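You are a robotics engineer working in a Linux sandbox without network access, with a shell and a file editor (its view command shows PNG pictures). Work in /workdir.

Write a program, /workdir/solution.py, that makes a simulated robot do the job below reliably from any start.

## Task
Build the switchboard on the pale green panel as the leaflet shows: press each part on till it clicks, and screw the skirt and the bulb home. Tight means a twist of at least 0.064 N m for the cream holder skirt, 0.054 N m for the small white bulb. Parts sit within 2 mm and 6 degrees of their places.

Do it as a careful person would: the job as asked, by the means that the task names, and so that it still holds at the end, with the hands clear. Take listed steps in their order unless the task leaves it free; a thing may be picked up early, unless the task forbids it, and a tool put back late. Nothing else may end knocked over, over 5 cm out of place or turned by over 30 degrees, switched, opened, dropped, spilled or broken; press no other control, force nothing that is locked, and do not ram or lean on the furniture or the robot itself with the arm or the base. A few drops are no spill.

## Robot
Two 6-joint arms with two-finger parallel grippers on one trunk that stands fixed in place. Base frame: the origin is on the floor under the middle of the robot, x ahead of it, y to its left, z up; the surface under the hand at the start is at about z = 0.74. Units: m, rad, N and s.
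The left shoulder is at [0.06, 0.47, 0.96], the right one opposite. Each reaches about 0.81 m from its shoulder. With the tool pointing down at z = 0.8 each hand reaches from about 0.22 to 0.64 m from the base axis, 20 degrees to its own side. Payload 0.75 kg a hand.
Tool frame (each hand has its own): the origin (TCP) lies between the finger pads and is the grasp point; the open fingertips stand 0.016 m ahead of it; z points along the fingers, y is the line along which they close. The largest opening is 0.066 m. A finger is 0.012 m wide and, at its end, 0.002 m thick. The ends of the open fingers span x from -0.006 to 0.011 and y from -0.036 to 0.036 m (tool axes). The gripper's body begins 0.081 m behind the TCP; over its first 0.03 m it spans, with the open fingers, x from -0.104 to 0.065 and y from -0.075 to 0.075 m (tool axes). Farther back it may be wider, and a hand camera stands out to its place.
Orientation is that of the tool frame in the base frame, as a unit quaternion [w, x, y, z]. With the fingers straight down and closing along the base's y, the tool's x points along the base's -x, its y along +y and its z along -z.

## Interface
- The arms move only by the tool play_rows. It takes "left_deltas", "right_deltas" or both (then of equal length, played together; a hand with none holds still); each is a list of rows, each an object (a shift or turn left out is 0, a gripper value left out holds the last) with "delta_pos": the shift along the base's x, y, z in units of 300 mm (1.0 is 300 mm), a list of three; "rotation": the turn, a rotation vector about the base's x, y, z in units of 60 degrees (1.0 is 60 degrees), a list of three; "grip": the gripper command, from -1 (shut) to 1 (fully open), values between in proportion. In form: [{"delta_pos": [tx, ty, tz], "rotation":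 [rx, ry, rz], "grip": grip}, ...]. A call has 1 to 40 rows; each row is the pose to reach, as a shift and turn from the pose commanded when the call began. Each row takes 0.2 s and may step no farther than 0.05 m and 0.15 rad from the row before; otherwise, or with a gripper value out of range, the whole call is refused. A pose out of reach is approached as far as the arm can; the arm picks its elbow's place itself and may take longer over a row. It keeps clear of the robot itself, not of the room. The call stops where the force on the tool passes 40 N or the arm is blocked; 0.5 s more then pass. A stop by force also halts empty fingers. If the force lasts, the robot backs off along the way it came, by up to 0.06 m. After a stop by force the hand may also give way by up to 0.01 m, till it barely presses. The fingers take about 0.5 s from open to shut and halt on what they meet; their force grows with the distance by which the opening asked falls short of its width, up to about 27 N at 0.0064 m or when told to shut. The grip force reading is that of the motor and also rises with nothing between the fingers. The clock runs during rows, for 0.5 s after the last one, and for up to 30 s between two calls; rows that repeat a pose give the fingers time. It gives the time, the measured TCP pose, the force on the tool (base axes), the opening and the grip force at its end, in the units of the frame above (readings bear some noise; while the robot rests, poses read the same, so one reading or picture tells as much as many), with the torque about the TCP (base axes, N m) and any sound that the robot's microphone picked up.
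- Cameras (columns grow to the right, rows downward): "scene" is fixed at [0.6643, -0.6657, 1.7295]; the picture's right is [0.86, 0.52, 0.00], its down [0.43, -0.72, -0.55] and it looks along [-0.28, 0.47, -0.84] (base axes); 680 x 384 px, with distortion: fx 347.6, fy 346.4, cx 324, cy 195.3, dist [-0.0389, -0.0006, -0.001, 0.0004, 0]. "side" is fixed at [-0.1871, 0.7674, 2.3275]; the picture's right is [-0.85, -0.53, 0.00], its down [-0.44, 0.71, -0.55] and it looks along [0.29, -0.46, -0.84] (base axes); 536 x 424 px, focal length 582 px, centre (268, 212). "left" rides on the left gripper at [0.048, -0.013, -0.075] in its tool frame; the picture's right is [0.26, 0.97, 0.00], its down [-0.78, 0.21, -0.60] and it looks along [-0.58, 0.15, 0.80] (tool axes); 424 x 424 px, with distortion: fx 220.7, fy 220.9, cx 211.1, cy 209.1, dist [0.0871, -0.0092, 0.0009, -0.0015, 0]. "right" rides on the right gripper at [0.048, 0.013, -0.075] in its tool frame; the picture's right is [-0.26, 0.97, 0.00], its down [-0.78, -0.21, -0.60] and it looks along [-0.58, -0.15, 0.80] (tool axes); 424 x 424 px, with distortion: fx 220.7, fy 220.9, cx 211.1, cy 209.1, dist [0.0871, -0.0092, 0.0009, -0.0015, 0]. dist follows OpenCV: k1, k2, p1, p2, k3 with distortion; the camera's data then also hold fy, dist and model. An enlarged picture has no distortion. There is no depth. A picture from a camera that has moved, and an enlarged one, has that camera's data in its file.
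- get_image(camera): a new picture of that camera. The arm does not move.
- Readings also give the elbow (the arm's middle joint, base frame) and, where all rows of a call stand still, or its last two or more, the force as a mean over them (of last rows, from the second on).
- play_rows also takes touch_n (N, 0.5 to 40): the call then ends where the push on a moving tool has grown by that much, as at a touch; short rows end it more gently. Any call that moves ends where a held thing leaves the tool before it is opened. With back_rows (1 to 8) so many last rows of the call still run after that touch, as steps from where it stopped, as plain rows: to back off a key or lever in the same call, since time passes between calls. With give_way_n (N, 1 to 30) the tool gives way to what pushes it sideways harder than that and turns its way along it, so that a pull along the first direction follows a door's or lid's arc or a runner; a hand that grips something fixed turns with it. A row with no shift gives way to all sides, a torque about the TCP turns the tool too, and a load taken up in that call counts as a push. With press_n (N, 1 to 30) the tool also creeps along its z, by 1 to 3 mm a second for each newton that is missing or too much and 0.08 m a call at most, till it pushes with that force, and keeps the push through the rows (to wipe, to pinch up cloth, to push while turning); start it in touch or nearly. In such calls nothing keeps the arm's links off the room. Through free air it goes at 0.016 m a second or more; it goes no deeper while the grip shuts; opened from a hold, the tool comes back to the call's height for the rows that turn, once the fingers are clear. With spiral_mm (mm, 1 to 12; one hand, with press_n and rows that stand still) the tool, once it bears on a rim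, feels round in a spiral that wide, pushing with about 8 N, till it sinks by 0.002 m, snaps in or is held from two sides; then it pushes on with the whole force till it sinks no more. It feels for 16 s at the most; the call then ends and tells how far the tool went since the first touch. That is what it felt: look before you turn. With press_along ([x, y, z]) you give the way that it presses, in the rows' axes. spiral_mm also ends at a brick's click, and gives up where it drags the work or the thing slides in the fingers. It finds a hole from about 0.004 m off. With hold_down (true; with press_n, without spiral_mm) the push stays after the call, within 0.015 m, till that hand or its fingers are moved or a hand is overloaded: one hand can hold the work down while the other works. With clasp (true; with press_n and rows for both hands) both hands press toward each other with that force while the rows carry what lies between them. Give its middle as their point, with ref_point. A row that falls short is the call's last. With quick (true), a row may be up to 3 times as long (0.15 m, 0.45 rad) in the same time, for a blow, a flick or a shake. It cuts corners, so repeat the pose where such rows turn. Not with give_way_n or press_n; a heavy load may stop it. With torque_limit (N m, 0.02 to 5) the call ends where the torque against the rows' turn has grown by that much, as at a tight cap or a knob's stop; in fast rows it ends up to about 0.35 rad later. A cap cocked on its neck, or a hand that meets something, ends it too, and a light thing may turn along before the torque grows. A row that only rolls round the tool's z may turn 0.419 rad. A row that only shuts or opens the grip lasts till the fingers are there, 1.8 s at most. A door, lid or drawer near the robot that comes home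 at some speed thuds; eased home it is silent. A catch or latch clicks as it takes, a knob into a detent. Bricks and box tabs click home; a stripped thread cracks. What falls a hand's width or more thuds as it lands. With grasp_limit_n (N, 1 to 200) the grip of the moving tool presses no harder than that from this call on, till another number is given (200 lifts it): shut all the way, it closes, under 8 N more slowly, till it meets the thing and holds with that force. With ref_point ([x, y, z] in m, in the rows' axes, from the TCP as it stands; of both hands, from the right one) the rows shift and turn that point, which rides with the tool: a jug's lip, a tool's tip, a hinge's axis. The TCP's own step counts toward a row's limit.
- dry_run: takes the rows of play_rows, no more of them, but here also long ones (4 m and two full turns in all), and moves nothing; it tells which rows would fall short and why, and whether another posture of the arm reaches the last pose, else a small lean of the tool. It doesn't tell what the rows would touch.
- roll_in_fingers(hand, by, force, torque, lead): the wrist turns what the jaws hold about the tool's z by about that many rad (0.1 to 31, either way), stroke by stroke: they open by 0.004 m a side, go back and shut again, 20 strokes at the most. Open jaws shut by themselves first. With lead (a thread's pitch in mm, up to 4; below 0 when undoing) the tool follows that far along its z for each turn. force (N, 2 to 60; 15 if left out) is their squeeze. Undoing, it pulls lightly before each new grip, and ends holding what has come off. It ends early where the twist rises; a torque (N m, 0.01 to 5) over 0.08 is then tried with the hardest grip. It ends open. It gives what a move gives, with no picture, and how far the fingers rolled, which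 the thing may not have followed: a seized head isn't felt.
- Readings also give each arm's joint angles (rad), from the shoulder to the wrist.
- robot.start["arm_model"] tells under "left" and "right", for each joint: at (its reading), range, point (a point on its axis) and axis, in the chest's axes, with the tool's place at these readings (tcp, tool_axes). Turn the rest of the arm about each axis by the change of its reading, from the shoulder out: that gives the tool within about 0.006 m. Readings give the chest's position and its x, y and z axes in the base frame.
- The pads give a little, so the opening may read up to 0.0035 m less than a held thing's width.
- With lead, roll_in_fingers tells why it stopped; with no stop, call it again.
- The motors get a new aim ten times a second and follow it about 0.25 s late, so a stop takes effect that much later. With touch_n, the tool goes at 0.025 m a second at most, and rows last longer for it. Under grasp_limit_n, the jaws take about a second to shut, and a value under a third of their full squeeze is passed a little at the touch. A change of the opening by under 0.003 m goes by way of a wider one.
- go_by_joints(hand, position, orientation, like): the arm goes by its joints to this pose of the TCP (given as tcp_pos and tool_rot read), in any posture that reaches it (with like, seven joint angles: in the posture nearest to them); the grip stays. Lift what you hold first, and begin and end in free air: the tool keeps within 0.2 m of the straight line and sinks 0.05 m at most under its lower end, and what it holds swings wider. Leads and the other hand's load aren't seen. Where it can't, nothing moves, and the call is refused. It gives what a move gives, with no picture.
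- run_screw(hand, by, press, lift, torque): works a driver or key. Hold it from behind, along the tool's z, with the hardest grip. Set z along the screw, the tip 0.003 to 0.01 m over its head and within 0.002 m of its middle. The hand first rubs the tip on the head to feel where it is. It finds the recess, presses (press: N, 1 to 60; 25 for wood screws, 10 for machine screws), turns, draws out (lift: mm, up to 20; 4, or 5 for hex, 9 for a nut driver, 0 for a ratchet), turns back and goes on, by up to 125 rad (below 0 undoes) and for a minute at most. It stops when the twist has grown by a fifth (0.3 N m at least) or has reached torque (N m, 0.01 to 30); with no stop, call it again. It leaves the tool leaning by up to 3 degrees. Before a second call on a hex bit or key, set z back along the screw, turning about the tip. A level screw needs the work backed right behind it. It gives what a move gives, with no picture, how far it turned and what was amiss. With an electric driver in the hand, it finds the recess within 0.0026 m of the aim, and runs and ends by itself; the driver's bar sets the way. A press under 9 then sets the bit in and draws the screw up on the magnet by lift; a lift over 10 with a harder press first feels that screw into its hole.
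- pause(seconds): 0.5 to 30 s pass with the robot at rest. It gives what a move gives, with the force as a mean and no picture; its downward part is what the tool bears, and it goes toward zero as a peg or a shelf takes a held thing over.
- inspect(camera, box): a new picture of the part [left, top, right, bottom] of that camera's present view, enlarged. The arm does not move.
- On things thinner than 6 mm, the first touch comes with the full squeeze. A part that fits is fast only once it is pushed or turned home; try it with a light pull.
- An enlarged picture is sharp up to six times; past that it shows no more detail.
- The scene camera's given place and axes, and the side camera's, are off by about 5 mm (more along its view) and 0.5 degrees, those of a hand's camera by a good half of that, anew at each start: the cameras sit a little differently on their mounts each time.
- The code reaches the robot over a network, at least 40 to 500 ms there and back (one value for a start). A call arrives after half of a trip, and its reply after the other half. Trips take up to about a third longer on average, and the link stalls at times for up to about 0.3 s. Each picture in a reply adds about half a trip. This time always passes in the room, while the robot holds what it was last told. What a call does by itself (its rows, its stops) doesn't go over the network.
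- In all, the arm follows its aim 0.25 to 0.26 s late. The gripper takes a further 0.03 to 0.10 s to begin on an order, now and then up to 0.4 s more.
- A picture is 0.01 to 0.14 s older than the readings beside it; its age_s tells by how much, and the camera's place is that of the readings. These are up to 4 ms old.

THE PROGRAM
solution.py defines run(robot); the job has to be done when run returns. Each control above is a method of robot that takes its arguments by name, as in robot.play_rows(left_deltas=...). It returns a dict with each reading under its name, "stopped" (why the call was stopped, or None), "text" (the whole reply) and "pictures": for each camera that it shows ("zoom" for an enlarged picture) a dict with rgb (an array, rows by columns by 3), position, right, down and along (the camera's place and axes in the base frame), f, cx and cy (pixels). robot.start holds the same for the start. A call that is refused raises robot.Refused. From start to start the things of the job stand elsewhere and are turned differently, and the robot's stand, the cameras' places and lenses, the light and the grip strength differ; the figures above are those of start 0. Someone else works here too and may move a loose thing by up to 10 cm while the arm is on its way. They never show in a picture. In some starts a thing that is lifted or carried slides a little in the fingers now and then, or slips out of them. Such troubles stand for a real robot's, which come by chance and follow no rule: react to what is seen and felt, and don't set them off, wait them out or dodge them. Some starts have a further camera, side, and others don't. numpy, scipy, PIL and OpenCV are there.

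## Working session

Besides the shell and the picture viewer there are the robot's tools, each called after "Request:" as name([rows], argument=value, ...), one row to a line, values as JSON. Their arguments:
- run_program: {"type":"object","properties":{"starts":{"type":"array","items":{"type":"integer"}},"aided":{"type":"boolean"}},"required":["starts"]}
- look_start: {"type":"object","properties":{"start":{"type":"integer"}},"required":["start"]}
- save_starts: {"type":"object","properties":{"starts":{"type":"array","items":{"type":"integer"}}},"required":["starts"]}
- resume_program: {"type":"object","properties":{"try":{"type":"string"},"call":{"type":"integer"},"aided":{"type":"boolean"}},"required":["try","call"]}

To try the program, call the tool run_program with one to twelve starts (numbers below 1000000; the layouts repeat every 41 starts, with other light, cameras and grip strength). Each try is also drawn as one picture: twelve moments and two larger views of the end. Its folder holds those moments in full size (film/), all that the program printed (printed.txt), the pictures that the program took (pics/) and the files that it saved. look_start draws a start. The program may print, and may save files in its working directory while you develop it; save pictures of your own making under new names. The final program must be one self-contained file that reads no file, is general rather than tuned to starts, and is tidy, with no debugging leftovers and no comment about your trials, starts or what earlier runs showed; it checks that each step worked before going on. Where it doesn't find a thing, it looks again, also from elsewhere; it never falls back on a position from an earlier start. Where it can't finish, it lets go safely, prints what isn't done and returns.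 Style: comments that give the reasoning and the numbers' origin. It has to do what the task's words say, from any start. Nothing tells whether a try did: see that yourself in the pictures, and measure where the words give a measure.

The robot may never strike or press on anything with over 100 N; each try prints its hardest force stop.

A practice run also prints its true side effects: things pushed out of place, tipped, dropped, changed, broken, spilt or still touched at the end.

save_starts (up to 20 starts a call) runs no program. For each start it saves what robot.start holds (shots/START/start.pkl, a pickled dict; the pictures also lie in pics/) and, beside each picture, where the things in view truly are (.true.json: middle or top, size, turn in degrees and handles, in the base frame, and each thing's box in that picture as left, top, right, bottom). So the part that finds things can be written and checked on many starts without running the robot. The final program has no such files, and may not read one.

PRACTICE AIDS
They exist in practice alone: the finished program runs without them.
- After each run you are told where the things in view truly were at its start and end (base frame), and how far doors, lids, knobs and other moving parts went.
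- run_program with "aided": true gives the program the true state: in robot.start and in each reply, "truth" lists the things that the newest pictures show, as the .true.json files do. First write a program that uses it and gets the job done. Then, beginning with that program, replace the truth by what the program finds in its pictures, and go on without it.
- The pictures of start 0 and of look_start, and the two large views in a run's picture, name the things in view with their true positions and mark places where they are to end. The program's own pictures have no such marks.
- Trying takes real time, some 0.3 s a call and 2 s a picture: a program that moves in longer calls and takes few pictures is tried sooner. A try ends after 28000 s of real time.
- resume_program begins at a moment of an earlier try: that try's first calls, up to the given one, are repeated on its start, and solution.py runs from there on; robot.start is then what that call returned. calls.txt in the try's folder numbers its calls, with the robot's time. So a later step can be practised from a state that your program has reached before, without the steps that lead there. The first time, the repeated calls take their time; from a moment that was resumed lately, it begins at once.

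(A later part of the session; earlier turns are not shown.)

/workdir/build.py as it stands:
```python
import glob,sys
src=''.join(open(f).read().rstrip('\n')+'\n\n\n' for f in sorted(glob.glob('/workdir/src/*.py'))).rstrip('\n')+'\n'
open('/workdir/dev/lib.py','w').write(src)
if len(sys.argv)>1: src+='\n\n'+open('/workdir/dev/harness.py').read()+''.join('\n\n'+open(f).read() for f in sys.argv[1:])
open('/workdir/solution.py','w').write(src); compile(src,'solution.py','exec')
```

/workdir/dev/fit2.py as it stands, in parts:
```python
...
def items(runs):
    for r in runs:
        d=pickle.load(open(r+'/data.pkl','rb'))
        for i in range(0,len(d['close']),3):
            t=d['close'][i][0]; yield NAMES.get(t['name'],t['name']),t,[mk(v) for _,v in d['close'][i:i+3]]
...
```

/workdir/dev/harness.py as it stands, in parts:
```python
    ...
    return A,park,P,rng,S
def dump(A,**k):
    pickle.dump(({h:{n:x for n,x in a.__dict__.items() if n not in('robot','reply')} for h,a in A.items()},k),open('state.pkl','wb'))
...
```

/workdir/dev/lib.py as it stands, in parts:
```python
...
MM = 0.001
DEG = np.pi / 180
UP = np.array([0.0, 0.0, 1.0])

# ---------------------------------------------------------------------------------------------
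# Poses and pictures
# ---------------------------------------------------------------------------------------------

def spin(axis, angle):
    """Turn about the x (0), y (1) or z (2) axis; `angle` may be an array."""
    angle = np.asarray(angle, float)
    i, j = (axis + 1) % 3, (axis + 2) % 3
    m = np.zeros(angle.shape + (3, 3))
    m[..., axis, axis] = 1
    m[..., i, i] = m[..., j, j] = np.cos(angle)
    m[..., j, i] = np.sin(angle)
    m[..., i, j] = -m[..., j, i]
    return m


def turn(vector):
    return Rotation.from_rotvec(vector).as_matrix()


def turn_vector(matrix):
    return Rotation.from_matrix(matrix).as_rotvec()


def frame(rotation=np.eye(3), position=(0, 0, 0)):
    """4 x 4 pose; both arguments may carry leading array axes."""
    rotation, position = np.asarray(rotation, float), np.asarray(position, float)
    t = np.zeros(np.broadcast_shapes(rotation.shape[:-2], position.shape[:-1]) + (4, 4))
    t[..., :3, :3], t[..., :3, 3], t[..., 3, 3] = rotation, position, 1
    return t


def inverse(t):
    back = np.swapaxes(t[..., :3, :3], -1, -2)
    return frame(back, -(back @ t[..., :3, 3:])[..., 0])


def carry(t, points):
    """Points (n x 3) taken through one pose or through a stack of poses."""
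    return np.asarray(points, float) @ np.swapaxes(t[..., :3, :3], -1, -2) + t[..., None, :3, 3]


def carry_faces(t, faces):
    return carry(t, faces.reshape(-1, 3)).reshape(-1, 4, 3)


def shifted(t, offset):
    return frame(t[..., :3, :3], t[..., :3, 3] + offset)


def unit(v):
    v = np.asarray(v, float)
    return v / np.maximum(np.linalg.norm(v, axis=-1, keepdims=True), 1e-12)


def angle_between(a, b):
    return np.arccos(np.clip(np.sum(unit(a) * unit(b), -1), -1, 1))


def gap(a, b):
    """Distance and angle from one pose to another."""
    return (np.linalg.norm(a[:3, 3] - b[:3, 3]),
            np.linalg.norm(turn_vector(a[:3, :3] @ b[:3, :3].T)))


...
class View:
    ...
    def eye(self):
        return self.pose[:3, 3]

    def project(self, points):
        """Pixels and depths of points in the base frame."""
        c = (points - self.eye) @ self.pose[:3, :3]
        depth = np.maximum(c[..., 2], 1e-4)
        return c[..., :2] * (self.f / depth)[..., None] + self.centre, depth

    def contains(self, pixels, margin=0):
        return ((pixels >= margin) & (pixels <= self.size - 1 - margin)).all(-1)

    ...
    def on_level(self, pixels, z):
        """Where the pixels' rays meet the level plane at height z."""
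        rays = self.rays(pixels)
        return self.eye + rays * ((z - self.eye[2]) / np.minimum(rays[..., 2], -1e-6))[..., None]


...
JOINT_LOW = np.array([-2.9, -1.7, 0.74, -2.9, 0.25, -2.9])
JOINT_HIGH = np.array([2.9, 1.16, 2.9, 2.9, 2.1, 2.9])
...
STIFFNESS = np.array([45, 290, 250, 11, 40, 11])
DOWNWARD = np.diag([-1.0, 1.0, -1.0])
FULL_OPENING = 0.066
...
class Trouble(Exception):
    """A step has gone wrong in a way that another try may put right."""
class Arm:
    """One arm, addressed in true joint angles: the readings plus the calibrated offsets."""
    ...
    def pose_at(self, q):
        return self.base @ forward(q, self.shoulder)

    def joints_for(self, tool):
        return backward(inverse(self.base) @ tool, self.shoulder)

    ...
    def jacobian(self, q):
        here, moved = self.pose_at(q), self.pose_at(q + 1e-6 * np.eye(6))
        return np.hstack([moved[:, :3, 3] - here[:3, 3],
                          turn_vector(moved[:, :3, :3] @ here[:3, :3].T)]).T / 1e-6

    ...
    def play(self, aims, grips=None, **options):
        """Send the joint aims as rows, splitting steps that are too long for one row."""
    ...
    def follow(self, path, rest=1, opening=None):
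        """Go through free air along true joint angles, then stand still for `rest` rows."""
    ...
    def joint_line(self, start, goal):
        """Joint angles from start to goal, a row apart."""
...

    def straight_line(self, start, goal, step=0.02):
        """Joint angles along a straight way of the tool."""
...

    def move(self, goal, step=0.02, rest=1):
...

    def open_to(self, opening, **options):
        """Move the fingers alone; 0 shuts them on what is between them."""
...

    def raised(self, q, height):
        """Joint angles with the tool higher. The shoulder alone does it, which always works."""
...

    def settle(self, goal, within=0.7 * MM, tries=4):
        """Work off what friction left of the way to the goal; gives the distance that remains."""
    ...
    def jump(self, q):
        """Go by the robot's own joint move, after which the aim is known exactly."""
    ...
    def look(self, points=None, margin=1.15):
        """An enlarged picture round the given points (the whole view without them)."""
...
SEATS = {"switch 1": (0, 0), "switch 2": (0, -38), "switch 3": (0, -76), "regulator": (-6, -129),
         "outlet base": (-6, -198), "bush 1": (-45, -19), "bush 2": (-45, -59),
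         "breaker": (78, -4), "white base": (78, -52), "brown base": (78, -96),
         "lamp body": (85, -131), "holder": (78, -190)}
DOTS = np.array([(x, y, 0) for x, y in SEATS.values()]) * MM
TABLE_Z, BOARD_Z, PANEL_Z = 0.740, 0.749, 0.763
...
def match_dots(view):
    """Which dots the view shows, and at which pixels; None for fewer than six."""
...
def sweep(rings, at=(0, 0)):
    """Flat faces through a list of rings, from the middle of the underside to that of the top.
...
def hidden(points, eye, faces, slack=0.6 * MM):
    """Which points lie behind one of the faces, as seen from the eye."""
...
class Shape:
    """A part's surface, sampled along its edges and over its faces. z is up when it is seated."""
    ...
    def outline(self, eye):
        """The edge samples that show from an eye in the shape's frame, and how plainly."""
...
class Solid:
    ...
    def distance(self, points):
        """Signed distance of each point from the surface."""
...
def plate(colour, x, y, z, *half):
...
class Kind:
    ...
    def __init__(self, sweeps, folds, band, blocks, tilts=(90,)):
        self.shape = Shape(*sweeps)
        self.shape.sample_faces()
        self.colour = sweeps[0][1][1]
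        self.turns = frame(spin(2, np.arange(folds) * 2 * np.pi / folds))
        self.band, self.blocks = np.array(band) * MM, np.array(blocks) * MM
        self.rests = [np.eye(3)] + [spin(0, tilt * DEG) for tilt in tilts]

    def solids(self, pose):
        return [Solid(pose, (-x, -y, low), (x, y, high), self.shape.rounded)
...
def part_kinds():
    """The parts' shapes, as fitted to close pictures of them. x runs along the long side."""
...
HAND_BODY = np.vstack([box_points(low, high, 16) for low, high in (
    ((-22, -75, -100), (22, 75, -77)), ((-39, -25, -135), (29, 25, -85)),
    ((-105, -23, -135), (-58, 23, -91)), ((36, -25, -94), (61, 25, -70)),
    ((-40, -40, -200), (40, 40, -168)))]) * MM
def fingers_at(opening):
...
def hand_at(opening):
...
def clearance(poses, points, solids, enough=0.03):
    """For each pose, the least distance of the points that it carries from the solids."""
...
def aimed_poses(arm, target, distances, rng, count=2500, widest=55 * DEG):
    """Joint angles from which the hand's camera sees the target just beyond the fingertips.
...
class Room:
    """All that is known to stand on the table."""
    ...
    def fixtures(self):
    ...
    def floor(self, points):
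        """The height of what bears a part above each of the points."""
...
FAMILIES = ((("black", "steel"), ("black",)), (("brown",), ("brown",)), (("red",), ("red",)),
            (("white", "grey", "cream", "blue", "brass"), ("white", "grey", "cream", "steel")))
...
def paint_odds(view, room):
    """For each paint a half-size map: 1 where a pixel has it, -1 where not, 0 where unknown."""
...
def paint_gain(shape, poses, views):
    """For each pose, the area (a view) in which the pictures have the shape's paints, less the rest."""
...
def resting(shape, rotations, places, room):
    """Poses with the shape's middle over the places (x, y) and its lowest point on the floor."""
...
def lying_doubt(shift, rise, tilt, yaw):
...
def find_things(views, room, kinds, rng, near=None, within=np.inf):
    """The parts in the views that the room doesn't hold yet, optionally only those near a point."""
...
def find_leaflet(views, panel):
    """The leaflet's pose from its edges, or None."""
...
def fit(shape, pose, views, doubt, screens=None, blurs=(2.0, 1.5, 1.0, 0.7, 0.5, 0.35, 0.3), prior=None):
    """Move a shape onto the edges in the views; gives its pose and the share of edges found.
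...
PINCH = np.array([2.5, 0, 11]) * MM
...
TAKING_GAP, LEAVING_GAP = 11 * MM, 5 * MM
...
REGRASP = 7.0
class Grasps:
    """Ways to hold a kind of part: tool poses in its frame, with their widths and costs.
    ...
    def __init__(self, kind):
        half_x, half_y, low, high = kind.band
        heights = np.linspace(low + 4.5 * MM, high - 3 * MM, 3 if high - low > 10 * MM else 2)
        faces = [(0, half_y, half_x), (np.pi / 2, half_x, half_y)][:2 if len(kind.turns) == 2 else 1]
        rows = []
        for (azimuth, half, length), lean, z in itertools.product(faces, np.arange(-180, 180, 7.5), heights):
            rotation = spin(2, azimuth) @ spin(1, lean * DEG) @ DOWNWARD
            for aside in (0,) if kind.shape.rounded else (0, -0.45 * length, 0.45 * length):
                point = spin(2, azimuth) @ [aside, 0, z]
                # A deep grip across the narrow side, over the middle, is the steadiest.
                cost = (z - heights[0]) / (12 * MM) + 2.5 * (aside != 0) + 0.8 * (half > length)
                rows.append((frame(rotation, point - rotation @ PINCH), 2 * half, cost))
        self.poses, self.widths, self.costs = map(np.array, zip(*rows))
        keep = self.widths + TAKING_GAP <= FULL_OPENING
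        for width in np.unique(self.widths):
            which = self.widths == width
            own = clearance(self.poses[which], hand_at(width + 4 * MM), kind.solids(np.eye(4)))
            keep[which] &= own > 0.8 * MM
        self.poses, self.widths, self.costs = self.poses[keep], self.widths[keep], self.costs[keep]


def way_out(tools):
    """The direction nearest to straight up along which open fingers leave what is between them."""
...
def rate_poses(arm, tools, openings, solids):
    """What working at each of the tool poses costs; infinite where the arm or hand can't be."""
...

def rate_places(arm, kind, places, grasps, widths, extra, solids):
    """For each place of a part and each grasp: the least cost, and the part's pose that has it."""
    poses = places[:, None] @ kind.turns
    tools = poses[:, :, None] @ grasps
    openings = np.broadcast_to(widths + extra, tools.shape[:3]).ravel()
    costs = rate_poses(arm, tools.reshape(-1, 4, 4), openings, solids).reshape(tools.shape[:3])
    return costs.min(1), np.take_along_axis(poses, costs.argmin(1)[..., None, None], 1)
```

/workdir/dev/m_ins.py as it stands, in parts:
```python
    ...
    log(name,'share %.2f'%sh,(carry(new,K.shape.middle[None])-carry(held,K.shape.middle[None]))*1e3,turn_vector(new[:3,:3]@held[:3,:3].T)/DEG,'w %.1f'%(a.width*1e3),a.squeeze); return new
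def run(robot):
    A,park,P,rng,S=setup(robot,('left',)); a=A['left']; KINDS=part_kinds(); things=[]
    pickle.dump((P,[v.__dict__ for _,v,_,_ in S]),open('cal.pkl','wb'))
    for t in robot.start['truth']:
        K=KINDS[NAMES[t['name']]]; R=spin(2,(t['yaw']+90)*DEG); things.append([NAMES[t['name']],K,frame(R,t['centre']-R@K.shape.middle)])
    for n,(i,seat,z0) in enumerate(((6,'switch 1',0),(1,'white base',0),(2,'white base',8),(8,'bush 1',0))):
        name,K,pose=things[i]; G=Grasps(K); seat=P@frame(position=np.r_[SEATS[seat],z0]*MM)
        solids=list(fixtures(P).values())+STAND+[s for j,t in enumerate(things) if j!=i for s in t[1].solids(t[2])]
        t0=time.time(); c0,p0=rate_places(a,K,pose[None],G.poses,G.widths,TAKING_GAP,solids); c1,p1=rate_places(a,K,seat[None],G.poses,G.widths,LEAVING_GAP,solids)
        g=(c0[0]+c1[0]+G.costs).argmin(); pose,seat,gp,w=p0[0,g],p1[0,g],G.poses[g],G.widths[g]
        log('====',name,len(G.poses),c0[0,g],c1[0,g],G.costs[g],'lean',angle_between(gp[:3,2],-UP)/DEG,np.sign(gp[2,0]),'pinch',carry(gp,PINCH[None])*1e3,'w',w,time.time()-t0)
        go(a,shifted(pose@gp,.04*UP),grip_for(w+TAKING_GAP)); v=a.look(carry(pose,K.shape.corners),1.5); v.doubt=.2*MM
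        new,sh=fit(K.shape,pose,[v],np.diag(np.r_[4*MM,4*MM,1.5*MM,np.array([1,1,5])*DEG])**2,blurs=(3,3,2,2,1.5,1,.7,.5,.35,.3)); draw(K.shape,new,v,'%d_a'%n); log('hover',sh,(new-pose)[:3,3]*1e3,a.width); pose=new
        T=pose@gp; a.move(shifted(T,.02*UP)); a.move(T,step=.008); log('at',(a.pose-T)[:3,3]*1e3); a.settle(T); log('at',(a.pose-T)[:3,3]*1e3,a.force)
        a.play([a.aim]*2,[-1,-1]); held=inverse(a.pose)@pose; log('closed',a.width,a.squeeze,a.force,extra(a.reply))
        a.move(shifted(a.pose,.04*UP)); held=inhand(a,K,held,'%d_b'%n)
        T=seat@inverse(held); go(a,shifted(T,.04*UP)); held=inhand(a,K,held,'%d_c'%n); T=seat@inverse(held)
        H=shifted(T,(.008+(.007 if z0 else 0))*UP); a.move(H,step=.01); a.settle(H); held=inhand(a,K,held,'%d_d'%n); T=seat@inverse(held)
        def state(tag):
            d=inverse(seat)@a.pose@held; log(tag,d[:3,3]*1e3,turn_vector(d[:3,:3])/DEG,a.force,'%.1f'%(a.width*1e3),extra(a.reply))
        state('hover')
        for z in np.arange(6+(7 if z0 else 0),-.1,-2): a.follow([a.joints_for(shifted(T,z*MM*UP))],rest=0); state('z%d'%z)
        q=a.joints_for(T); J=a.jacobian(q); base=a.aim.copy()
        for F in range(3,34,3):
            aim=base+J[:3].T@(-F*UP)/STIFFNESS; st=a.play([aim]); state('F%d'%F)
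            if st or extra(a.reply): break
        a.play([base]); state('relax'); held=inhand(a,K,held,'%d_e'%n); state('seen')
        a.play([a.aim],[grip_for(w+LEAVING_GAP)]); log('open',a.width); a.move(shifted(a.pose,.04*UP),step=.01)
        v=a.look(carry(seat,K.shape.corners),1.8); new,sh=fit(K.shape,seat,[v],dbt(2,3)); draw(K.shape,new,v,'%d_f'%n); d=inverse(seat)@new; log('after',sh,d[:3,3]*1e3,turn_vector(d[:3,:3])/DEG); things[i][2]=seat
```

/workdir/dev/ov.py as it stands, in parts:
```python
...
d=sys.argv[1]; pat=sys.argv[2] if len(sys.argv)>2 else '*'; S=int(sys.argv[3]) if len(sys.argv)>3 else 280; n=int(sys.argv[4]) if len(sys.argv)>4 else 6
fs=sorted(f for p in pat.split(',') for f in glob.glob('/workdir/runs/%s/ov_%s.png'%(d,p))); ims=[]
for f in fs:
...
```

```bash
cd /workdir && python3 - <<'EOF'
s=open('src/g_plan.py').read()
s=s[:s.index('def rate_places')]
s=s.replace('''high - 3 * MM, 3 if''','''high - 2 * MM, 3 if''')
s+='''def rate_places(arm, kind, places, grasps, openings, solids):
    """For each place of a part and each grasp: the least cost, and which of its turns has it."""
    costs = []
    for some in np.array_split(places, len(places) // 16 + 1):
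        tools = (some[:, None] @ kind.turns)[:, :, None] @ grasps
        spread = np.broadcast_to(openings, tools.shape[:3]).ravel()
        costs.append(rate_poses(arm, tools.reshape(-1, 4, 4), spread, solids).reshape(tools.shape[:3]))
    costs = np.concatenate(costs)
    return costs.min(1), costs.argmin(1)


def levelled(thing):
    """A round part's pose, turned about its own axis so that its x is level."""
    if not thing.kind.shape.rounded:
        return thing.pose
    return thing.pose @ frame(spin(2, np.arctan2(-thing.pose[2, 0], thing.pose[2, 1])))


def free_spots(arms, room, thing, rng):
    """Bare, flat places (x, y) to set the thing down on: some for both arms, some for each."""
    radius = thing.kind.shape.radius
    # This range of the panel's frame keeps off the table's edge and off the cables.
    local = rng.uniform((-0.162 + radius, -0.52, 0), (0.2, 0.33, 0), (1500, 3))
    spots = carry(room.panel, local)
    spots[:, 2] = room.floor(spots)
    rim = room.floor(spots[:, None] + (radius + 4 * MM) * spin(2, np.arange(8) * np.pi / 4)[:, 0])
    solids = [s for name, s in room.fixtures().items() if name not in ("table", "board")]
    solids += [s for t in room.things if t is not thing for s in t.kind.solids(t.pose)]
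    free = np.min([solid.distance(spots + 6 * MM * UP) for solid in solids], 0) - radius
    good = (np.ptp(rim, axis=1) < 1 * MM) & (free > 10 * MM) & (spots[:, 2] < room.panel[2, 3] - 5 * MM)
    spots, crowding = spots[good, :2], np.maximum(45 * MM - free[good], 0)
    # At 0.43 m from its shoulder a hand can lean to all sides.
    astray = np.abs([np.linalg.norm(spots - arm.shoulder[:2], axis=1) - 0.43 for arm in arms])
    chosen, taken = [], np.zeros(len(spots))
    for awkward in [astray.max(0)] * 4 + list(astray) * 2:
        chosen.append(spots[(awkward + 3 * crowding + taken).argmin()])
        taken += np.linalg.norm(spots - chosen[-1], axis=1) < 60 * MM
    return np.array(chosen)


class Planner:
    """The cheapest way of one thing to its seat, if need be by way of places on the table.

    Setting it down and taking it again hands it to the other arm, turns it, or, with the hand
    leaning first one way and then the other, stands it up.
    """

    def __init__(self, arms, room, thing, seat, rng):
        self.arms, self.room, self.thing, self.seat, self.rng = arms, room, thing, seat, rng
        self.kind, self.grasps = thing.kind, Grasps(thing.kind)
        self.solids = {arm: room.solids(arm, thing) for arm in arms}
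        self.places, self.to_go = seat[None][:0], np.zeros(0)

    def rate(self, arm, places, grasps, openings):
        return rate_places(arm, self.kind, places, grasps, openings, self.solids[arm])

    def add_places(self, tipped):
        """Lay out the places on the table, and the cost from each of them to the seat."""
        kind, grasps = self.kind, self.grasps
        yaws = np.arange(0, 360 / len(kind.turns), 15) * DEG
        rotations = list(spin(2, yaws)) if kind.stands else []
        if tipped:
            rotations += list(spin(2, np.arange(0, 360, 30) * DEG) @ kind.rests[1])
        spots = free_spots(self.arms, self.room, self.thing, self.rng)
        self.places = resting(kind.shape, np.tile(rotations, (len(spots), 1, 1)),
                              np.repeat(spots, len(rotations), 0), self.room)
        there = np.hstack([self.rate(arm, self.places, grasps.poses, grasps.widths + TAKING_GAP)[0]
                           + grasps.costs / 2 for arm in self.arms])
        holding = np.hstack([self.rate(arm, self.seat[None], grasps.poses, grasps.widths + LEAVING_GAP)[0][0]
                             + grasps.costs / 2 for arm in self.arms])
        for _ in range(5):
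            self.to_go = REGRASP + (there + holding).min(1)
            holding = np.minimum(holding, (there + self.to_go[:, None]).min(0))
        self.holding = dict(zip(self.arms, np.split(holding, len(self.arms))))

    def taking(self):
        """The arm, the thing's pose to count from, and the grasp with its width."""
        grasps, pose = self.grasps, levelled(self.thing)
        takes = {arm: self.rate(arm, pose[None], grasps.poses, grasps.widths + TAKING_GAP)
                 for arm in self.arms}
        if not len(self.places):
            self.holding = {arm: self.rate(arm, self.seat[None], grasps.poses, grasps.widths + LEAVING_GAP)[0][0]
                            + grasps.costs / 2 for arm in self.arms}
        totals = np.array([takes[arm][0][0] + grasps.costs / 2 + self.holding[arm] for arm in self.arms])
        if totals.min() > REGRASP + 2 and not len(self.places):
            self.add_places(pose[2, 2] < 0.8 or not self.kind.stands)
            return self.taking()
        if not np.isfinite(totals.min()):
            raise Trouble(f"no grasp takes the {self.thing.name} to its seat")
        which, k = np.unravel_index(totals.argmin(), totals.shape)
        arm = self.arms[which]
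        log('  plan', arm.name, 'total %.1f take %.1f' % (totals.min(), takes[arm][0][0, k]), 'pinch', carry(grasps.poses[k], PINCH[None])[0] * 1e3, 'lean in part %.0f' % (angle_between(grasps.poses[k, :3, 2], -UP) / DEG), np.sign(grasps.poses[k, 2, 0]), 'w %.0f' % (grasps.widths[k] * 1e3))  #DEV
        return arm, pose @ self.kind.turns[takes[arm][1][0, k]], grasps.poses[k], grasps.widths[k]

    def placing(self, arm, grasp, width, seat_too=True):
        """Where the thing goes next as it is really held, and whether that is its seat."""
        cost, turned = self.rate(arm, self.seat[None], grasp[None], np.array([width + LEAVING_GAP]))
        direct = cost[0, 0] if seat_too else np.inf
        if direct > REGRASP + 2 and not len(self.places):
            self.add_places(self.thing.pose[2, 2] < 0.8 or not self.kind.stands)
        if len(self.places):
            costs, turns = self.rate(arm, self.places, grasp[None], np.array([width + TAKING_GAP]))
            k = (costs[:, 0] + np.minimum(self.to_go, 99)).argmin()
            log('  place: direct %.1f via %.1f + %.1f' % (direct, costs[k, 0], self.to_go[k]), self.places[k, :3, 3], 'up %.1f' % self.places[k, 2, 2])  #DEV
            if costs[k, 0] + min(self.to_go[k], 99) < direct:
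                return self.places[k] @ self.kind.turns[turns[k, 0]], False
        if not np.isfinite(direct):
            raise Trouble(f"no place for the {self.thing.name} as it is held")
        return self.seat @ self.kind.turns[turned[0, 0]], True


def find_way(arm, goal, points, solids):
    """Joint angles, a row apart, that take the points (tool frame) clear of the solids to the goal.

    The lowest way wins, so that a part that slips has not far to fall. If none leaves 15 mm,
    or as much as its two ends do, the widest is taken.
    """
    start, best = arm.q, (-np.inf, None)
    need = min(15 * MM, 0.85 * clearance(arm.pose_at(np.array([start, goal])), points, solids).min())
    heights = (0, 0.025, 0.05, 0.09, 0.14, 0.22)
    for first, last, fold in sorted(itertools.product(heights, heights, (0, 0.35, 0.7)),
                                    key=lambda way: way[0] + way[1] + 0.3 * way[2]):
        corners = np.array([start, arm.raised(start, first), arm.raised(goal, last), goal])
        # Folding the elbow draws the hand in, away from the leaflet.
        middle = corners[1:3].mean(0) + fold * np.array([0, -0.6, 1, 0, -0.4, 0])
        corners = np.insert(corners, 2, np.clip(middle, JOINT_LOW, JOINT_HIGH) if fold else middle, 0)
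        fine = np.vstack([np.linspace(a, b, int(np.abs(b - a).max() / 0.035) + 2)
                          for a, b in zip(corners, corners[1:])])
        least = clearance(arm.pose_at(fine[::4]), points, solids, 0.02).min()
        if least > best[0]:
            least = clearance(arm.pose_at(fine), points, solids, 0.02).min()
            best = max(best, (least, corners), key=lambda entry: entry[0])
        if best[0] >= need:
            break
    least, corners = best
    if least < min(need, 3 * MM):
        raise Trouble("no free way for the hand")
    return [q for a, b in zip(corners, corners[1:]) if (a != b).any() for q in arm.joint_line(a, b)] or [goal]
'''
open('src/g_plan.py','w').write(s)
def sub(f,a,b,n=1):
    s=open(f).read(); assert a in s,(f,a); open(f,'w').write(s.replace(a,b,n))
sub('src/d_table.py','''        self.rests = [np.eye(3)] + [spin(0, tilt * DEG) for tilt in tilts]
''','''        self.rests = [np.eye(3)] + [spin(0, tilt * DEG) for tilt in tilts]
        self.stands = True
''')
open('src/h_work.py','w').write('''# ---------------------------------------------------------------------------------------------
# Getting about and looking
# ---------------------------------------------------------------------------------------------

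# The leaflet's steps: the part, its seat, how high it sits above the panel, and over what
# depth it slides in (mm).
STEPS = [("breaker", "breaker", 0, 4), ("white base", "white base", 0, 4),
         ("brown base", "brown base", 0, 4), ("white carrier", "white base", 8, 11),
         ("brown carrier", "brown base", 8, 11), ("switch", "switch 1", 0, 4),
         ("switch", "switch 2", 0, 4), ("switch", "switch 3", 0, 4), ("bush", "bush 1", 0, 4),
         ("bush", "bush 2", 0, 4), ("regulator", "regulator", 0, 4), ("lamp body", "lamp body", 0, 4),
         ("knob", "regulator", 24, 10), ("lens", "lamp body", 17, 8), ("holder", "holder", 0, 4),
         ("outlet base", "outlet base", 0, 4), ("skirt", "holder", 15, 23),
         ("cover", "outlet base", 13, 7), ("bulb", "holder", 19, 19)]


def square(middle, half_x, half_y):
    return middle + np.array([(a * half_x, b * half_y, 0) for a in (-1, 1) for b in (-1, 1)])


class Eyes:
    """Moves the hands through free air and keeps the picture of the room up to date."""

    def __init__(self, robot):
        self.arms = [Arm(robot, name) for name in ("right", "left")]
        self.kinds, self.rng = part_kinds(), np.random.default_rng(0)
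        self.wanted = [step[0] for step in STEPS]
        self.active = None
        # The panel stands about here; this only tells the first look where to go.
        self.room = Room(frame(position=(0.41, 0.08, PANEL_Z)))

    # ----- getting about

    def parked(self, arm):
        return arm.joints_for(frame(spin(2, 0.3 * arm.side) @ DOWNWARD, (0.3, 0.55 * arm.side, 1.0)))

    def travel(self, arm, goal, opening=None, load=None, rest=1):
        """Take the arm to joint angles, with the other one parked. `load` is (thing, grasp)."""
        if self.active not in (arm, None):
            self.travel(self.active, self.parked(self.active), rest=0)
        self.active = arm
        points = hand_at(max(arm.width, opening or 0))
        if load:
            points = np.vstack([points, carry(inverse(load[1]), load[0].kind.shape.spots[::2])])
        solids = self.room.solids(arm, load and load[0])
        arm.follow(find_way(arm, goal, points, solids), rest, opening)

    def nearest_arm(self, point):
        """The arm whose shoulder is nearer, with 8 cm allowed for the one that is at work."""
        return min(self.arms, key=lambda arm: np.linalg.norm(arm.shoulder - point) - 0.08 * (arm is self.active))

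    def view_of(self, arm, target, half, distances, sight=-UP):
        """Look at a square round the target, as nearly along the line of sight as the room allows."""
        q, tools, sights = aimed_poses(arm, target, distances, self.rng, 4000, 70 * DEG)
        order = np.argsort(angle_between(sights, sight) + 0.12 * np.abs(q - arm.q).sum(1))[:200]
        order = order[clearance(tools[order], hand_at(FULL_OPENING), self.room.solids(arm)) > 25 * MM]
        if not len(order):
            return None
        self.travel(arm, q[order[0]], FULL_OPENING)
        return arm.look(target + half * np.r_[np.eye(3), -np.eye(3)], 1.0)

    # ----- calibrating

    def find_panel(self):
        for y in (0, -0.12, 0.12, -0.06, 0.06, -0.2, 0.2):
            target = np.array([0.44, y, PANEL_Z])
            view = self.view_of(self.nearest_arm(target), target, 0.19, (0.3, 0.36))
            match = view and match_dots(view)
            if match:
                return frame(position=(view.on_level(match[1], PANEL_Z) - DOTS[match[0]]).mean(0))
        raise Trouble("the panel is not to be seen")

    def sight_panel(self, arm, count=12):
        """Look at the panel's dots from postures that differ as much as they can."""
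        middle = carry(self.room.panel, DOTS).mean(0)
        q, tools, _ = aimed_poses(arm, middle, (0.21, 0.36), self.rng, 6000)
        # The arm is not calibrated yet and may be 3 cm from where it is thought to be.
        q = q[clearance(tools, HAND_BODY, self.room.solids(arm), 0.04) > 0.035]
        q = q[clearance(arm.pose_at(q), fingers_at(FULL_OPENING), self.room.solids(arm), 0.04) > 0.035]
        chosen = [0]
        while len(chosen) < count:
            apart = np.linalg.norm((q[:, None] - q[chosen]) * [3, 3, 2, 1.5, 1.5, 0.5], axis=2)
            chosen.append(apart.min(1).argmax())
        for posture in sorted(q[chosen], key=lambda posture: posture[5] * -np.sign(arm.q[5])):
            self.travel(arm, posture, rest=2)
            view = arm.look(square(middle, 0.085, 0.125), 1.0)
            match = match_dots(view)
            if match:
                yield (arm, view, *match)

    def calibrate(self):
        for arm in self.arms:
            arm.jump(self.parked(arm))
        self.room = Room(self.find_panel())
        sightings = []
        for arm in sorted(self.arms, key=lambda arm: arm is not self.active):
            own = list(self.sight_panel(arm))
            if len(own) < 8:
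                own += self.sight_panel(arm)
            if len(own) < 6:
                raise Trouble(f"the {arm.name} hand sees too little of the panel")
            sightings += own
        panel, misfit = calibrate(sightings)
        log('cal', len(sightings), panel[:3, 3], turn_vector(panel[:3, :3]) / DEG, misfit * 1e3)  #DEV
        if misfit > 1.5 * MM:
            raise Trouble("the arms could not be calibrated")
        self.room = Room(panel)

    # ----- finding parts

    def update(self, views, near=None, within=np.inf):
        """Replace the loose things near a point by those that the views show there."""
        room = self.room
        room.things = [t for t in room.things
                       if t.seated or near is not None and np.linalg.norm((t.middle - near)[:2]) > within]
        kinds = {name: self.kinds[name] for name in dict.fromkeys(self.wanted)}
        found = find_things(views, room, kinds, self.rng, near, within + 25 * MM)
        room.things += found
        show_found(self, views, found)  #DEV
        return found

    def survey(self):
        """Look over the whole table, row by row, on a lattice that differs each time."""
        lattice = [(x, y, 0) for k, y in enumerate(np.arange(-0.58, 0.4, 0.16))
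                   for x in (-0.09, 0.07, 0.23)[::(-1) ** k]]
        targets = carry(self.room.panel, lattice + self.rng.uniform(-0.02, 0.02, 3) * [1, 1, 0])
        targets[:, 2], views = BOARD_Z, []
        for arm in sorted(self.arms, key=lambda arm: arm is not self.active):
            own = targets[targets[:, 1] * arm.side > 0][::-arm.side]
            views += [self.view_of(arm, target, 0.13, (0.28, 0.33)) for target in own]
        views = [view for view in views if view]
        leaflet = find_leaflet(views, self.room.panel)
        if leaflet is not None:
            self.room.leaflet = leaflet
        self.update(views)
        self.room.unseen = []

    def look_round(self, point, half, distances, within):
        """Look at a place from above and from aside, and take over what lies there."""
        arm = self.nearest_arm(point)
        aslant = spin(2, self.rng.choice([-1, 1]) * 60 * DEG) @ unit((point - arm.shoulder) * [1, 1, 0])
        views = [self.view_of(arm, point, half, distances, sight) for sight in (-UP, 0.7 * aslant - UP)]
        views = [view for view in views if view]
        return self.update(views, point, within) if views else []

    def search_near(self, point):
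        """A part that is moved, or that falls, stays within about 12 cm of where it was."""
        self.look_round(np.r_[point[:2], BOARD_Z], 0.16, (0.27, 0.33), 0.14)

    def examine(self, thing):
        """Look closely at a thing that has been seen from afar; search near by if it has gone."""
        radius = thing.kind.shape.radius
        found = self.look_round(thing.middle, radius + 25 * MM, (0.14, 0.2), 12 * MM + radius / 2)
        for other in found:
            other.examined = np.linalg.norm(other.middle - thing.middle) < 25 * MM
        self.room.things = [t for t in self.room.things if not (t.examined and t.quality < 0.33)]
        if not any(other.examined for other in found) and thing.quality > 0.3:
            self.search_near(thing.middle)

    def locate(self, name, seat):
        """A loose part of this name, freshly examined."""
        family = next(colours for _, colours in FAMILIES if self.kinds[name].colour in colours)
        for thing in self.room.loose():
            thing.examined = False
        for _ in range(3):
            for _ in range(8):
                loose = self.room.loose()
                named = [t for t in loose if t.name == name]
                if any(t.examined for t in named):
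                    return next(t for t in named if t.examined)
                # Failing the name, it may have been taken for another part of its colour.
                named = named or [t for t in loose if t.kind.colour in family and not t.examined and (
                    t.quality < 0.45 or [u.name for u in loose].count(t.name) > self.wanted.count(t.name))]
                if not named:
                    break
                self.examine(min(named, key=lambda t: np.linalg.norm(t.middle - seat[:3, 3]) - t.quality))
            self.survey()
        raise Trouble(f"the {name} is not to be found")
''')
open('src/i_job.py','w').write('''# ---------------------------------------------------------------------------------------------
# Handling the parts
# ---------------------------------------------------------------------------------------------

def rim(kind, at):
    """A seat's rim, which leaves its part 0.2 mm of play, and the dot in its middle."""
    half = kind.blocks[0, :1 if kind.shape.rounded else 2] / MM
    return [sweep(["green", (*half + 2.4, 0), (*half + 2.4, 4.2), (*half + 2.2, 4.2), (*half + 0.2, 2),
                   (*half + 0.2, 0)], at), plate("black", *at, 0, 4)]


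def best_fit(shape, starts, view, doubt, screens, blurs):
    """The best of the fits from several starting poses, of which the first is the expected one."""
    view.doubt, fits = 0.05 * MM, []
    for start in starts:
        pose, share = fit(shape, start, [view], doubt, [screens], blurs, starts[0])
        fits.append((shifted(pose, view.shift), share))
    return max(fits, key=lambda entry: entry[1])


class Job(Eyes):
    """Takes the parts to their seats."""

    def seat_pose(self, step):
        return self.room.panel @ frame(position=np.r_[SEATS[step[1]], step[2]] * MM)

    def hover_over(self, arm, tool, way, least, points, solids):
        """The lowest pose along a way from the tool's that leaves room to arrive from aside."""
        poses = shifted(tool, (least + np.array([0, 0.012, 0.025, 0.04]))[:, None] * way)
        room = clearance(poses, points, solids, 12 * MM) - (arm.room(arm.joints_for(poses)) < 0)
        return poses[room.argmax()]

    # ----- seeing from close by

    def see_lying(self, arm, thing, pose):
        """The pose of a thing under the hand, as this hand's camera has it from here."""
        shape = thing.kind.shape
        view = arm.look(carry(pose, shape.corners), 1.2 + 15 * MM / shape.radius)
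        starts = shifted(pose, np.r_[[[0, 0, 0]], square(0, 3 * MM, 3 * MM)])
        seen, share = best_fit(shape, starts, view, lying_doubt(4, 1.5, 1.5, 4),
                               np.vstack([view.screens, self.room.screens()]), (2.5, 2, 1.5, 1, 0.7, 0.5, 0.35))
        view.odds = paint_odds(view, self.room)
        purity = paint_gain(shape, seen[None], [view])[0] / shape.spot_sizes.sum(1).mean()
        show('lying', view, [(shape, seen)], 'share %.2f purity %.2f' % (share, purity), (seen - pose)[:3, 3] * 1e3)  #DEV
        if share < 0.3:
            raise Trouble(f"the {thing.name} is not where it was")
        return seen

    def see_held(self, arm, thing, grasp, view=None):
        """The grasp (the tool's pose in the part's frame) as the hand's camera shows it."""
        shape = thing.kind.shape
        view = view or arm.look(carry(arm.pose @ inverse(grasp), shape.corners), 1.4)
        # Between the fingers a part slides along their faces and swivels about their line.
        axes = np.kron(np.eye(2), view.tool[:3, :3])
        doubt = axes @ np.diag(np.r_[np.array([2.5, 1, 2.5]) * MM, np.array([2, 6, 2]) * DEG]) ** 2 @ axes.T
        slides = [(0, 0, 0), (0, 2, 0), (0, -2, 0), (3, 0, 0), (-3, 0, 0), (0, 0, 3), (0, 0, -3)]
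        starts = view.tool @ frame(position=np.array(slides) * MM) @ inverse(grasp)
        seen, share = best_fit(shape, starts, view, doubt, view.screens, (2, 1.5, 1, 0.7, 0.5, 0.35, 0.25))
        show('held', view, [(shape, seen)], 'share %.2f w %.1f' % (share, arm.width * 1e3), change(inverse(view.tool) @ starts[0], inverse(view.tool) @ seen, shape))  #DEV
        if share < 0.3:
            raise Trouble(f"the {thing.name} is not in the fingers as it should be")
        return inverse(seen) @ view.tool

    def see_panel(self, view, point, screens):
        """The panel's pose by the rims, dots and seated parts round a point, as this view has it."""
        panel, sweeps = self.room.panel, []
        local = carry(inverse(panel), point[None])[0]
        for name, seat, height, _ in STEPS:
            if height == 0 and np.linalg.norm(np.array(SEATS[seat]) * MM - local[:2]) < 85 * MM:
                sweeps += rim(self.kinds[name], SEATS[seat])
        for thing in self.room.things:
            place = (inverse(panel) @ thing.pose)[:3, 3]
            if thing.seated and np.linalg.norm((place - local)[:2]) < 85 * MM:
                sweeps += [(faces + place, *rest) for faces, *rest in thing.kind.shape.sweeps]
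        shape = Shape(*sweeps)
        starts = shifted(panel, np.r_[[[0, 0, 0]], square(0, 1.8 * MM, 1.8 * MM)])
        seen, share = best_fit(shape, starts, view, lying_doubt(3, 1.5, 0.7, 1), screens, (2, 1.4, 1, 0.7, 0.5, 0.35))
        show('panel', view, [(shape, seen)], 'share %.2f' % share, (carry(seen, local[None])[0] - point) * 1e3, turn_vector(seen[:3, :3] @ panel[:3, :3].T) / DEG, screens=screens)  #DEV
        if share < 0.3:
            raise Trouble("the seat is not to be made out")
        return seen

    def see_both(self, arm, thing, grasp, seat):
        """The grasp and the seat from one picture, so that the arm's own errors drop out."""
        shape, point = thing.kind.shape, seat[:3, 3]
        around = square(point, *[shape.radius + 15 * MM] * 2)
        view = arm.look(np.vstack([carry(arm.pose @ inverse(grasp), shape.corners), around]), 1.1)
        grasp = self.see_held(arm, thing, grasp, view)
        screens = np.vstack([view.screens, carry_faces(view.tool @ inverse(grasp), shape.faces)])
        correction = self.see_panel(view, point, screens) @ inverse(self.room.panel)
        return grasp, correction @ seat

    # ----- taking and setting down

    def check_hold(self, arm, thing, width):
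        # The pads give, so the opening reads up to 3.5 mm under the part's width.
        if not width - 4.5 * MM < arm.width < width + 2.5 * MM:
            raise Trouble(f"the {thing.name} is not in the fingers")

    def take(self, arm, thing, pose, grasp, width):
        """Pick the thing up; gives the grasp as it has turned out."""
        opening, tool = width + TAKING_GAP, pose @ grasp
        hover = self.hover_over(arm, tool, way_out(tool), 30 * MM, hand_at(opening), self.room.solids(arm))
        self.travel(arm, arm.joints_for(hover), opening)
        thing.pose = self.see_lying(arm, thing, pose)
        tool = thing.pose @ grasp
        arm.follow(arm.straight_line(arm.pose, shifted(tool, 18 * MM * way_out(tool)), 0.008))
        arm.move(tool, 0.006)
        arm.settle(tool, 1 * MM)
        log('  at', (arm.pose - tool)[:3, 3] * 1e3, arm.force)  #DEV
        arm.open_to(0)
        grasp = inverse(thing.pose) @ arm.pose
        self.check_hold(arm, thing, width)
        arm.move(shifted(arm.pose, 25 * MM * UP), 0.01)
        self.check_hold(arm, thing, width)
        return self.see_held(arm, thing, grasp)

    def bring(self, arm, thing, grasp, goal, height):
        """Carry the thing to at least this height over its goal."""
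        points = np.vstack([hand_at(arm.width), carry(inverse(grasp), thing.kind.shape.spots)])
        hover = self.hover_over(arm, goal @ grasp, UP, height, points, self.room.solids(arm, thing))
        self.travel(arm, arm.joints_for(hover), load=(thing, grasp))

    def let_go(self, arm, opening):
        arm.open_to(opening)
        arm.move(shifted(arm.pose, 30 * MM * way_out(arm.pose)), 0.008, 0)

    def set_down(self, arm, thing, grasp, width, place):
        self.bring(arm, thing, grasp, place, 20 * MM)
        grasp = self.see_held(arm, thing, grasp)
        tool = place @ grasp
        arm.move(shifted(tool, 6 * MM * UP), 0.008)
        # Aiming 1.5 mm too low makes sure of the touch, at a force of 2 to 3 N.
        arm.move(shifted(tool, -1.5 * MM * UP), 0.003)
        log('  down', (arm.pose - tool)[:3, 3] * 1e3, arm.force)  #DEV
        thing.pose = place
        self.let_go(arm, width + TAKING_GAP)

    def line_up(self, arm, thing, grasp, seat, depth):
        """Bring the thing to 3 mm above the seat's mouth; gives the grasp and the seat as seen there."""
        self.bring(arm, thing, grasp, seat, depth + 16 * MM)
        grasp, seen = self.see_both(arm, thing, grasp, seat)
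        for _ in range(2):
            mouth = shifted(seen @ grasp, (depth + 4 * MM) * UP)
            arm.move(mouth, 0.006)
            arm.settle(mouth)
            before = seen @ grasp
            grasp, seen = self.see_both(arm, thing, grasp, seat)
            if gap(before, seen @ grasp)[0] < 1.5 * MM:
                break
        return grasp, seen

    def press_on(self, arm, thing, grasp, seat, depth):
        """Slide the part into its seat and press till it clicks."""
        grasp, seat = self.line_up(arm, thing, grasp, seat, depth)
        tool, arm.sounds = seat @ grasp, ""
        arm.settle(shifted(tool, (depth + 3 * MM) * UP))
        state(arm, grasp, seat, 'mouth')  #DEV
        arm.move(tool, 0.002, 0)
        state(arm, grasp, seat, 'in')  #DEV
        # The servos are springs: these aims press straight down with each force in turn.
        slack, give = arm.aim, arm.jacobian(arm.q)[:3].T @ -UP / STIFFNESS
        for force in (4, 8, 12, 16, 20):
            if "snap" in arm.sounds or arm.play([slack + force * give]):
                break
            state(arm, grasp, seat, 'F%d' % force)  #DEV
        if "snap" not in arm.sounds:
            raise Trouble(f"the {thing.name} did not click")

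    def fit_part(self, step):
        """One grasp's worth of a step; tells whether the part is now in its seat."""
        name, depth = step[0], step[3] * MM
        thing = self.locate(name, self.seat_pose(step))
        planner = Planner(self.arms, self.room, thing, self.seat_pose(step), self.rng)
        arm, pose, grasp, width = planner.taking()
        grasp = self.take(arm, thing, pose, grasp, width)
        goal, is_seat = planner.placing(arm, grasp, width)
        if not is_seat:
            self.set_down(arm, thing, grasp, width, goal)
            return False
        self.press_on(arm, thing, grasp, goal, depth)
        thing.pose, thing.seated = self.seat_pose(step), True
        self.let_go(arm, width + LEAVING_GAP)
        return True
''')
open('build.py','w').write('''import glob,sys,re
src=''.join(open(f).read().rstrip('\\n')+'\\n\\n\\n' for f in sorted(glob.glob('/workdir/src/*.py'))).rstrip('\\n')+'\\n'
clean=''.join(l for l in src.splitlines(True) if not l.rstrip().endswith('#DEV'))
open('/workdir/dev/lib.py','w').write(clean)
if len(sys.argv)>1: src+='\\n\\n'+open('/workdir/dev/harness.py').read()+''.join('\\n\\n'+open(f).read() for f in sys.argv[1:])
else: src=clean
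open('/workdir/solution.py','w').write(src); compile(src,'solution.py','exec')
''')
open('dev/harness.py','w').write('''import pickle,time,os,sys,traceback,io
np.set_printoptions(precision=2,suppress=True,linewidth=200)
LOG=open('log.txt','w'); ST=dict(n=0,calls=0,t=0,t0=time.time())
def log(*a): print(*a,file=LOG,flush=True)
def draw(shape,pose,v,im,screens=None):
    ids,m=shape.outline(carry(inverse(pose),v.eye[None])[0]); p=carry(pose,shape.edge_points[ids]); k=~hidden(p,v.eye,v.screens if screens is None else screens)
    for a,w in zip(v.project(p[k])[0],m[k]): cv2.circle(im,tuple(np.round(a.clip(-999,999)*16).astype(int)),12,(255,0,255) if w>.5 else (0,255,255),-1,cv2.LINE_AA,4)
def show(tag,view,items,*words,screens=None):
    ST['n']+=1; im=view.rgb.copy(); name='%03d_%s'%(ST['n'],tag)
    for s,p in items: draw(s,p,view,im,screens)
    cv2.imwrite('ov_'+name+'.jpg',im[...,::-1],[1,88]); log('   ',name,*words)
    pickle.dump(({k:x for k,x in view.__dict__.items() if k not in('tensor','odds')},[p for _,p in items]),open('v_'+name+'.pkl','wb'))
def show_found(job,views,found):
    words=['%s %.0f q%.2f (%.0f %.0f)'%(f.name,angle_between(f.pose[:3,2],UP)/DEG,f.quality,*f.middle[:2]*1e3) for f in found]
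    for k,v in enumerate(views): show('see' if len(views)<3 else 'survey',v,[(f.kind.shape,f.pose) for f in found if v.contains(v.project(f.middle)[0],-30)],*(['; '.join(words)] if k==0 else [])) if k==0 or len(views)<3 else pickle.dump(({k:x for k,x in v.__dict__.items() if k not in('tensor','odds')},[]),open('v_%03d_survey%02d.pkl'%(ST['n'],k),'wb'))
def change(a,b,shape): return '%s %s'%((carry(b,shape.middle[None])-carry(a,shape.middle[None]))[0]*1e3,turn_vector(b[:3,:3]@a[:3,:3].T)/DEG)
def extra(reply):
    return [l[:150] for l in reply['text'].split('\\n') if not l.startswith(('left_','right_','chest','time','stops so far')) and 'joints allow' not in l]
def state(arm,grasp,seat,tag):
    d=inverse(seat)@arm.pose@inverse(grasp); log('    ',tag,(seat[:3,:3]@d[:3,3])*1e3,turn_vector(d[:3,:3])/DEG,arm.force,'%.1f'%(arm.width*1e3),extra(arm.reply))
class Counted:
    def __init__(s,r): s.r=r; s.start=r.start; s.Refused=r.Refused
    def __getattr__(s,n):
        def f(**k):
            out=getattr(s.r,n)(**k); ST['calls']+=1; ST['t']=out.get('time',ST['t'])
            if out.get('stopped') or 'thud' in out['text'] or 'crack' in out['text']: log('  !! call',ST['calls'],n,extra(out))
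            return out
        return f
class Pk(pickle.Pickler):
    def persistent_id(s,o): return 'robot' if isinstance(o,Counted) else None
def dump(job,tag):
    for a in job.arms: a.reply={k:x for k,x in a.reply.items() if k!='pictures'}
    b=io.BytesIO(); dd={k:x for k,x in job.__dict__.items() if k!='kinds'}
    class P2(Pk):
        def persistent_id(s,o):
            if isinstance(o,Kind): return 'kind:'+next(n for n,k in job.kinds.items() if k is o)
            return Pk.persistent_id(s,o)
        def reducer_override(s,o):
            if isinstance(o,type) and o.__name__ in('Arm','Room','Thing','Solid'): return (str,('CLS'+o.__name__,))
            return NotImplemented
    def pack(o):
        if isinstance(o,Counted): return ('robot',)
        if isinstance(o,Kind): return ('kind',next(n for n,k in job.kinds.items() if k is o))
        if isinstance(o,(Room,Thing,Solid)): return ('obj',type(o).__name__,{k:pack(x) for k,x in o.__dict__.items()})
        if isinstance(o,Arm): return ('arm',o.name)
        if isinstance(o,list): return ('list',[pack(x) for x in o])
        return ('raw',o)
    pickle.dump((ST['calls'],{a.name:{k:pack(x) for k,x in a.__dict__.items()} for a in job.arms},{k:pack(x) for k,x in dd.items()}),open('state_%s.pkl'%tag,'wb'))
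    log('== state',tag,'call',ST['calls'],'t %.0f real %.0f'%(ST['t'],time.time()-ST['t0']))
def restore(robot,path):
    ST['calls'],arms,dd=pickle.load(open(path,'rb')); job=Job.__new__(Job); job.kinds=part_kinds(); A={n:Arm.__new__(Arm) for n in arms}
    def un(p):
        if p[0]=='robot': return robot
        if p[0]=='kind': return job.kinds[p[1]]
        if p[0]=='arm': return A[p[1]]
        if p[0]=='list': return [un(x) for x in p[1]]
        if p[0]=='obj': c=globals()[p[1]]; o=c.__new__(c); o.__dict__.update({k:un(x) for k,x in p[2].items()}); return o
        return p[1]
    for n,d in arms.items(): A[n].__dict__.update({k:un(x) for k,x in d.items()})
    job.__dict__.update({k:un(x) for k,x in dd.items()}); return job
''')
s=open('dev/harness.py').read()
a=s.index("class Pk("); b=s.index("def dump("); s=s[:a]+s[b:]
a=s.index("    class P2("); b=s.index("    def pack("); s=s[:a]+s[b:]
open('dev/harness.py','w').write(s)
open('dev/m_job.py','w').write('''def run(robot):
    robot=Counted(robot)
    if RESUME: job=restore(robot,'/workdir/runs/'+RESUME)
    else:
        job=Job(robot); job.calibrate(); dump(job,'cal'); job.survey()
    for k,step in list(enumerate(STEPS))[len(STEPS)-len(job.wanted):LAST]:
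        dump(job,'%02d'%k); log('=====',step)
        for _ in range(6):
            if job.fit_part(step): break
        job.wanted.pop(0)
    dump(job,'end')
''')
open('dev/cfg.py','w').write("RESUME=None; LAST=16\n")
s=open('dev/ov.py').read().replace('.png\'%(d,p)','.jpg\'%(d,p)').replace("'/workdir/runs/%s/ov_%s.jpg'","'/workdir/runs/%s*/ov_%s*.jpg'"); open('dev/ov.py','w').write(s)
EOF
python3 build.py dev/cfg.py dev/m_job.py && cat dev/ov.py
```

```text
import sys; sys.path.insert(0,'/workdir/dev')
from util import *
d=sys.argv[1]; pat=sys.argv[2] if len(sys.argv)>2 else '*'; S=int(sys.argv[3]) if len(sys.argv)>3 else 280; n=int(sys.argv[4]) if len(sys.argv)>4 else 6
fs=sorted(f for p in pat.split(',') for f in glob.glob('/workdir/runs/%s*/ov_%s*.jpg'%(d,p))); ims=[]
for f in fs:
    im=cv2.resize(cv2.imread(f)[...,::-1],(S,S),interpolation=cv2.INTER_AREA).copy(); cv2.putText(im,f.split('ov_')[-1][:-4],(3,14),0,.45,(255,255,0),1,cv2.LINE_AA); ims.append(im)
save('a.png',grid(ims,min(n,len(ims)))); print(len(fs))
```

Request:
run_program(starts=[0])

```text
start 0: the program ran to its end; ended at 1292 s after 715 calls; force stops 0; side effects: none; picture: runs/013_start0/film.png
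truly, at the start (base frame, m): black circuit breaker middle [0.453, 0.325, 0.761], turned 171.0 degrees; white fuse base middle [0.517, 0.093, 0.758], turned 111.0 degrees; white fuse carrier middle [0.558, 0.234, 0.762], turned 137.0 degrees; brown fuse base middle [0.626, 0.149, 0.755], turned 118.0 degrees; brown fuse carrier middle [0.521, 0.173, 0.762], turned 170.0 degrees; cream light switch middle [0.618, -0.129, 0.758], turned 110.0 degrees; cream light switch middle [0.323, 0.069, 0.761], turned -112.0 degrees; cream light switch middle [0.43, 0.037, 0.761], turned 161.0 degrees; rubber cable bush middle [0.292, 0.309, 0.748], turned 177.0 degrees; rubber cable bush middle [0.385, 0.263, 0.748], turned 73.0 degrees; pilot lamp body middle [0.637, 0.074, 0.752], turned -161.0 degrees; red lamp lens middle [0.42, 0.266, 0.748], turned -18.0 degrees; grey fan regulator middle [0.301, -0.304, 0.763], turned -82.0 degrees; black regulator knob middle [0.497, -0.379, 0.757], turned -52.0 degrees; outlet contact base middle [0.369, -0.514, 0.759], turned -109.0 degrees; white outlet cover middle [0.498, -0.55, 0.755], turned -111.0 degrees
truly, at the end (base frame, m): black circuit breaker middle [0.489, -0.075, 0.785], turned 89.0 degrees; white fuse base middle [0.489, -0.123, 0.773], turned 90.0 degrees; white fuse carrier middle [0.489, -0.123, 0.784], turned 90.0 degrees; brown fuse base middle [0.489, -0.167, 0.773], turned -90.0 degrees; brown fuse carrier middle [0.489, -0.167, 0.784], turned -90.0 degrees; cream light switch middle [0.411, -0.109, 0.775], turned 90.0 degrees; cream light switch middle [0.411, -0.147, 0.775], turned 90.0 degrees; cream light switch middle [0.411, -0.071, 0.775], turned 91.0 degrees; rubber cable bush middle [0.366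, -0.13, 0.772], turned -73.0 degrees; rubber cable bush middle [0.366, -0.09, 0.772], turned -86.0 degrees; pilot lamp body middle [0.496, -0.202, 0.775], turned -30.0 degrees; red lamp lens middle [0.496, -0.202, 0.789], turned -152.0 degrees; grey fan regulator middle [0.405, -0.2, 0.78], turned -90.0 degrees; black regulator knob middle [0.405, -0.2, 0.795], turned -4.0 degrees; outlet contact base middle [0.405, -0.269, 0.773], turned 89.0 degrees; white outlet cover middle [0.498, -0.55, 0.755], turned -111.0 degrees
```

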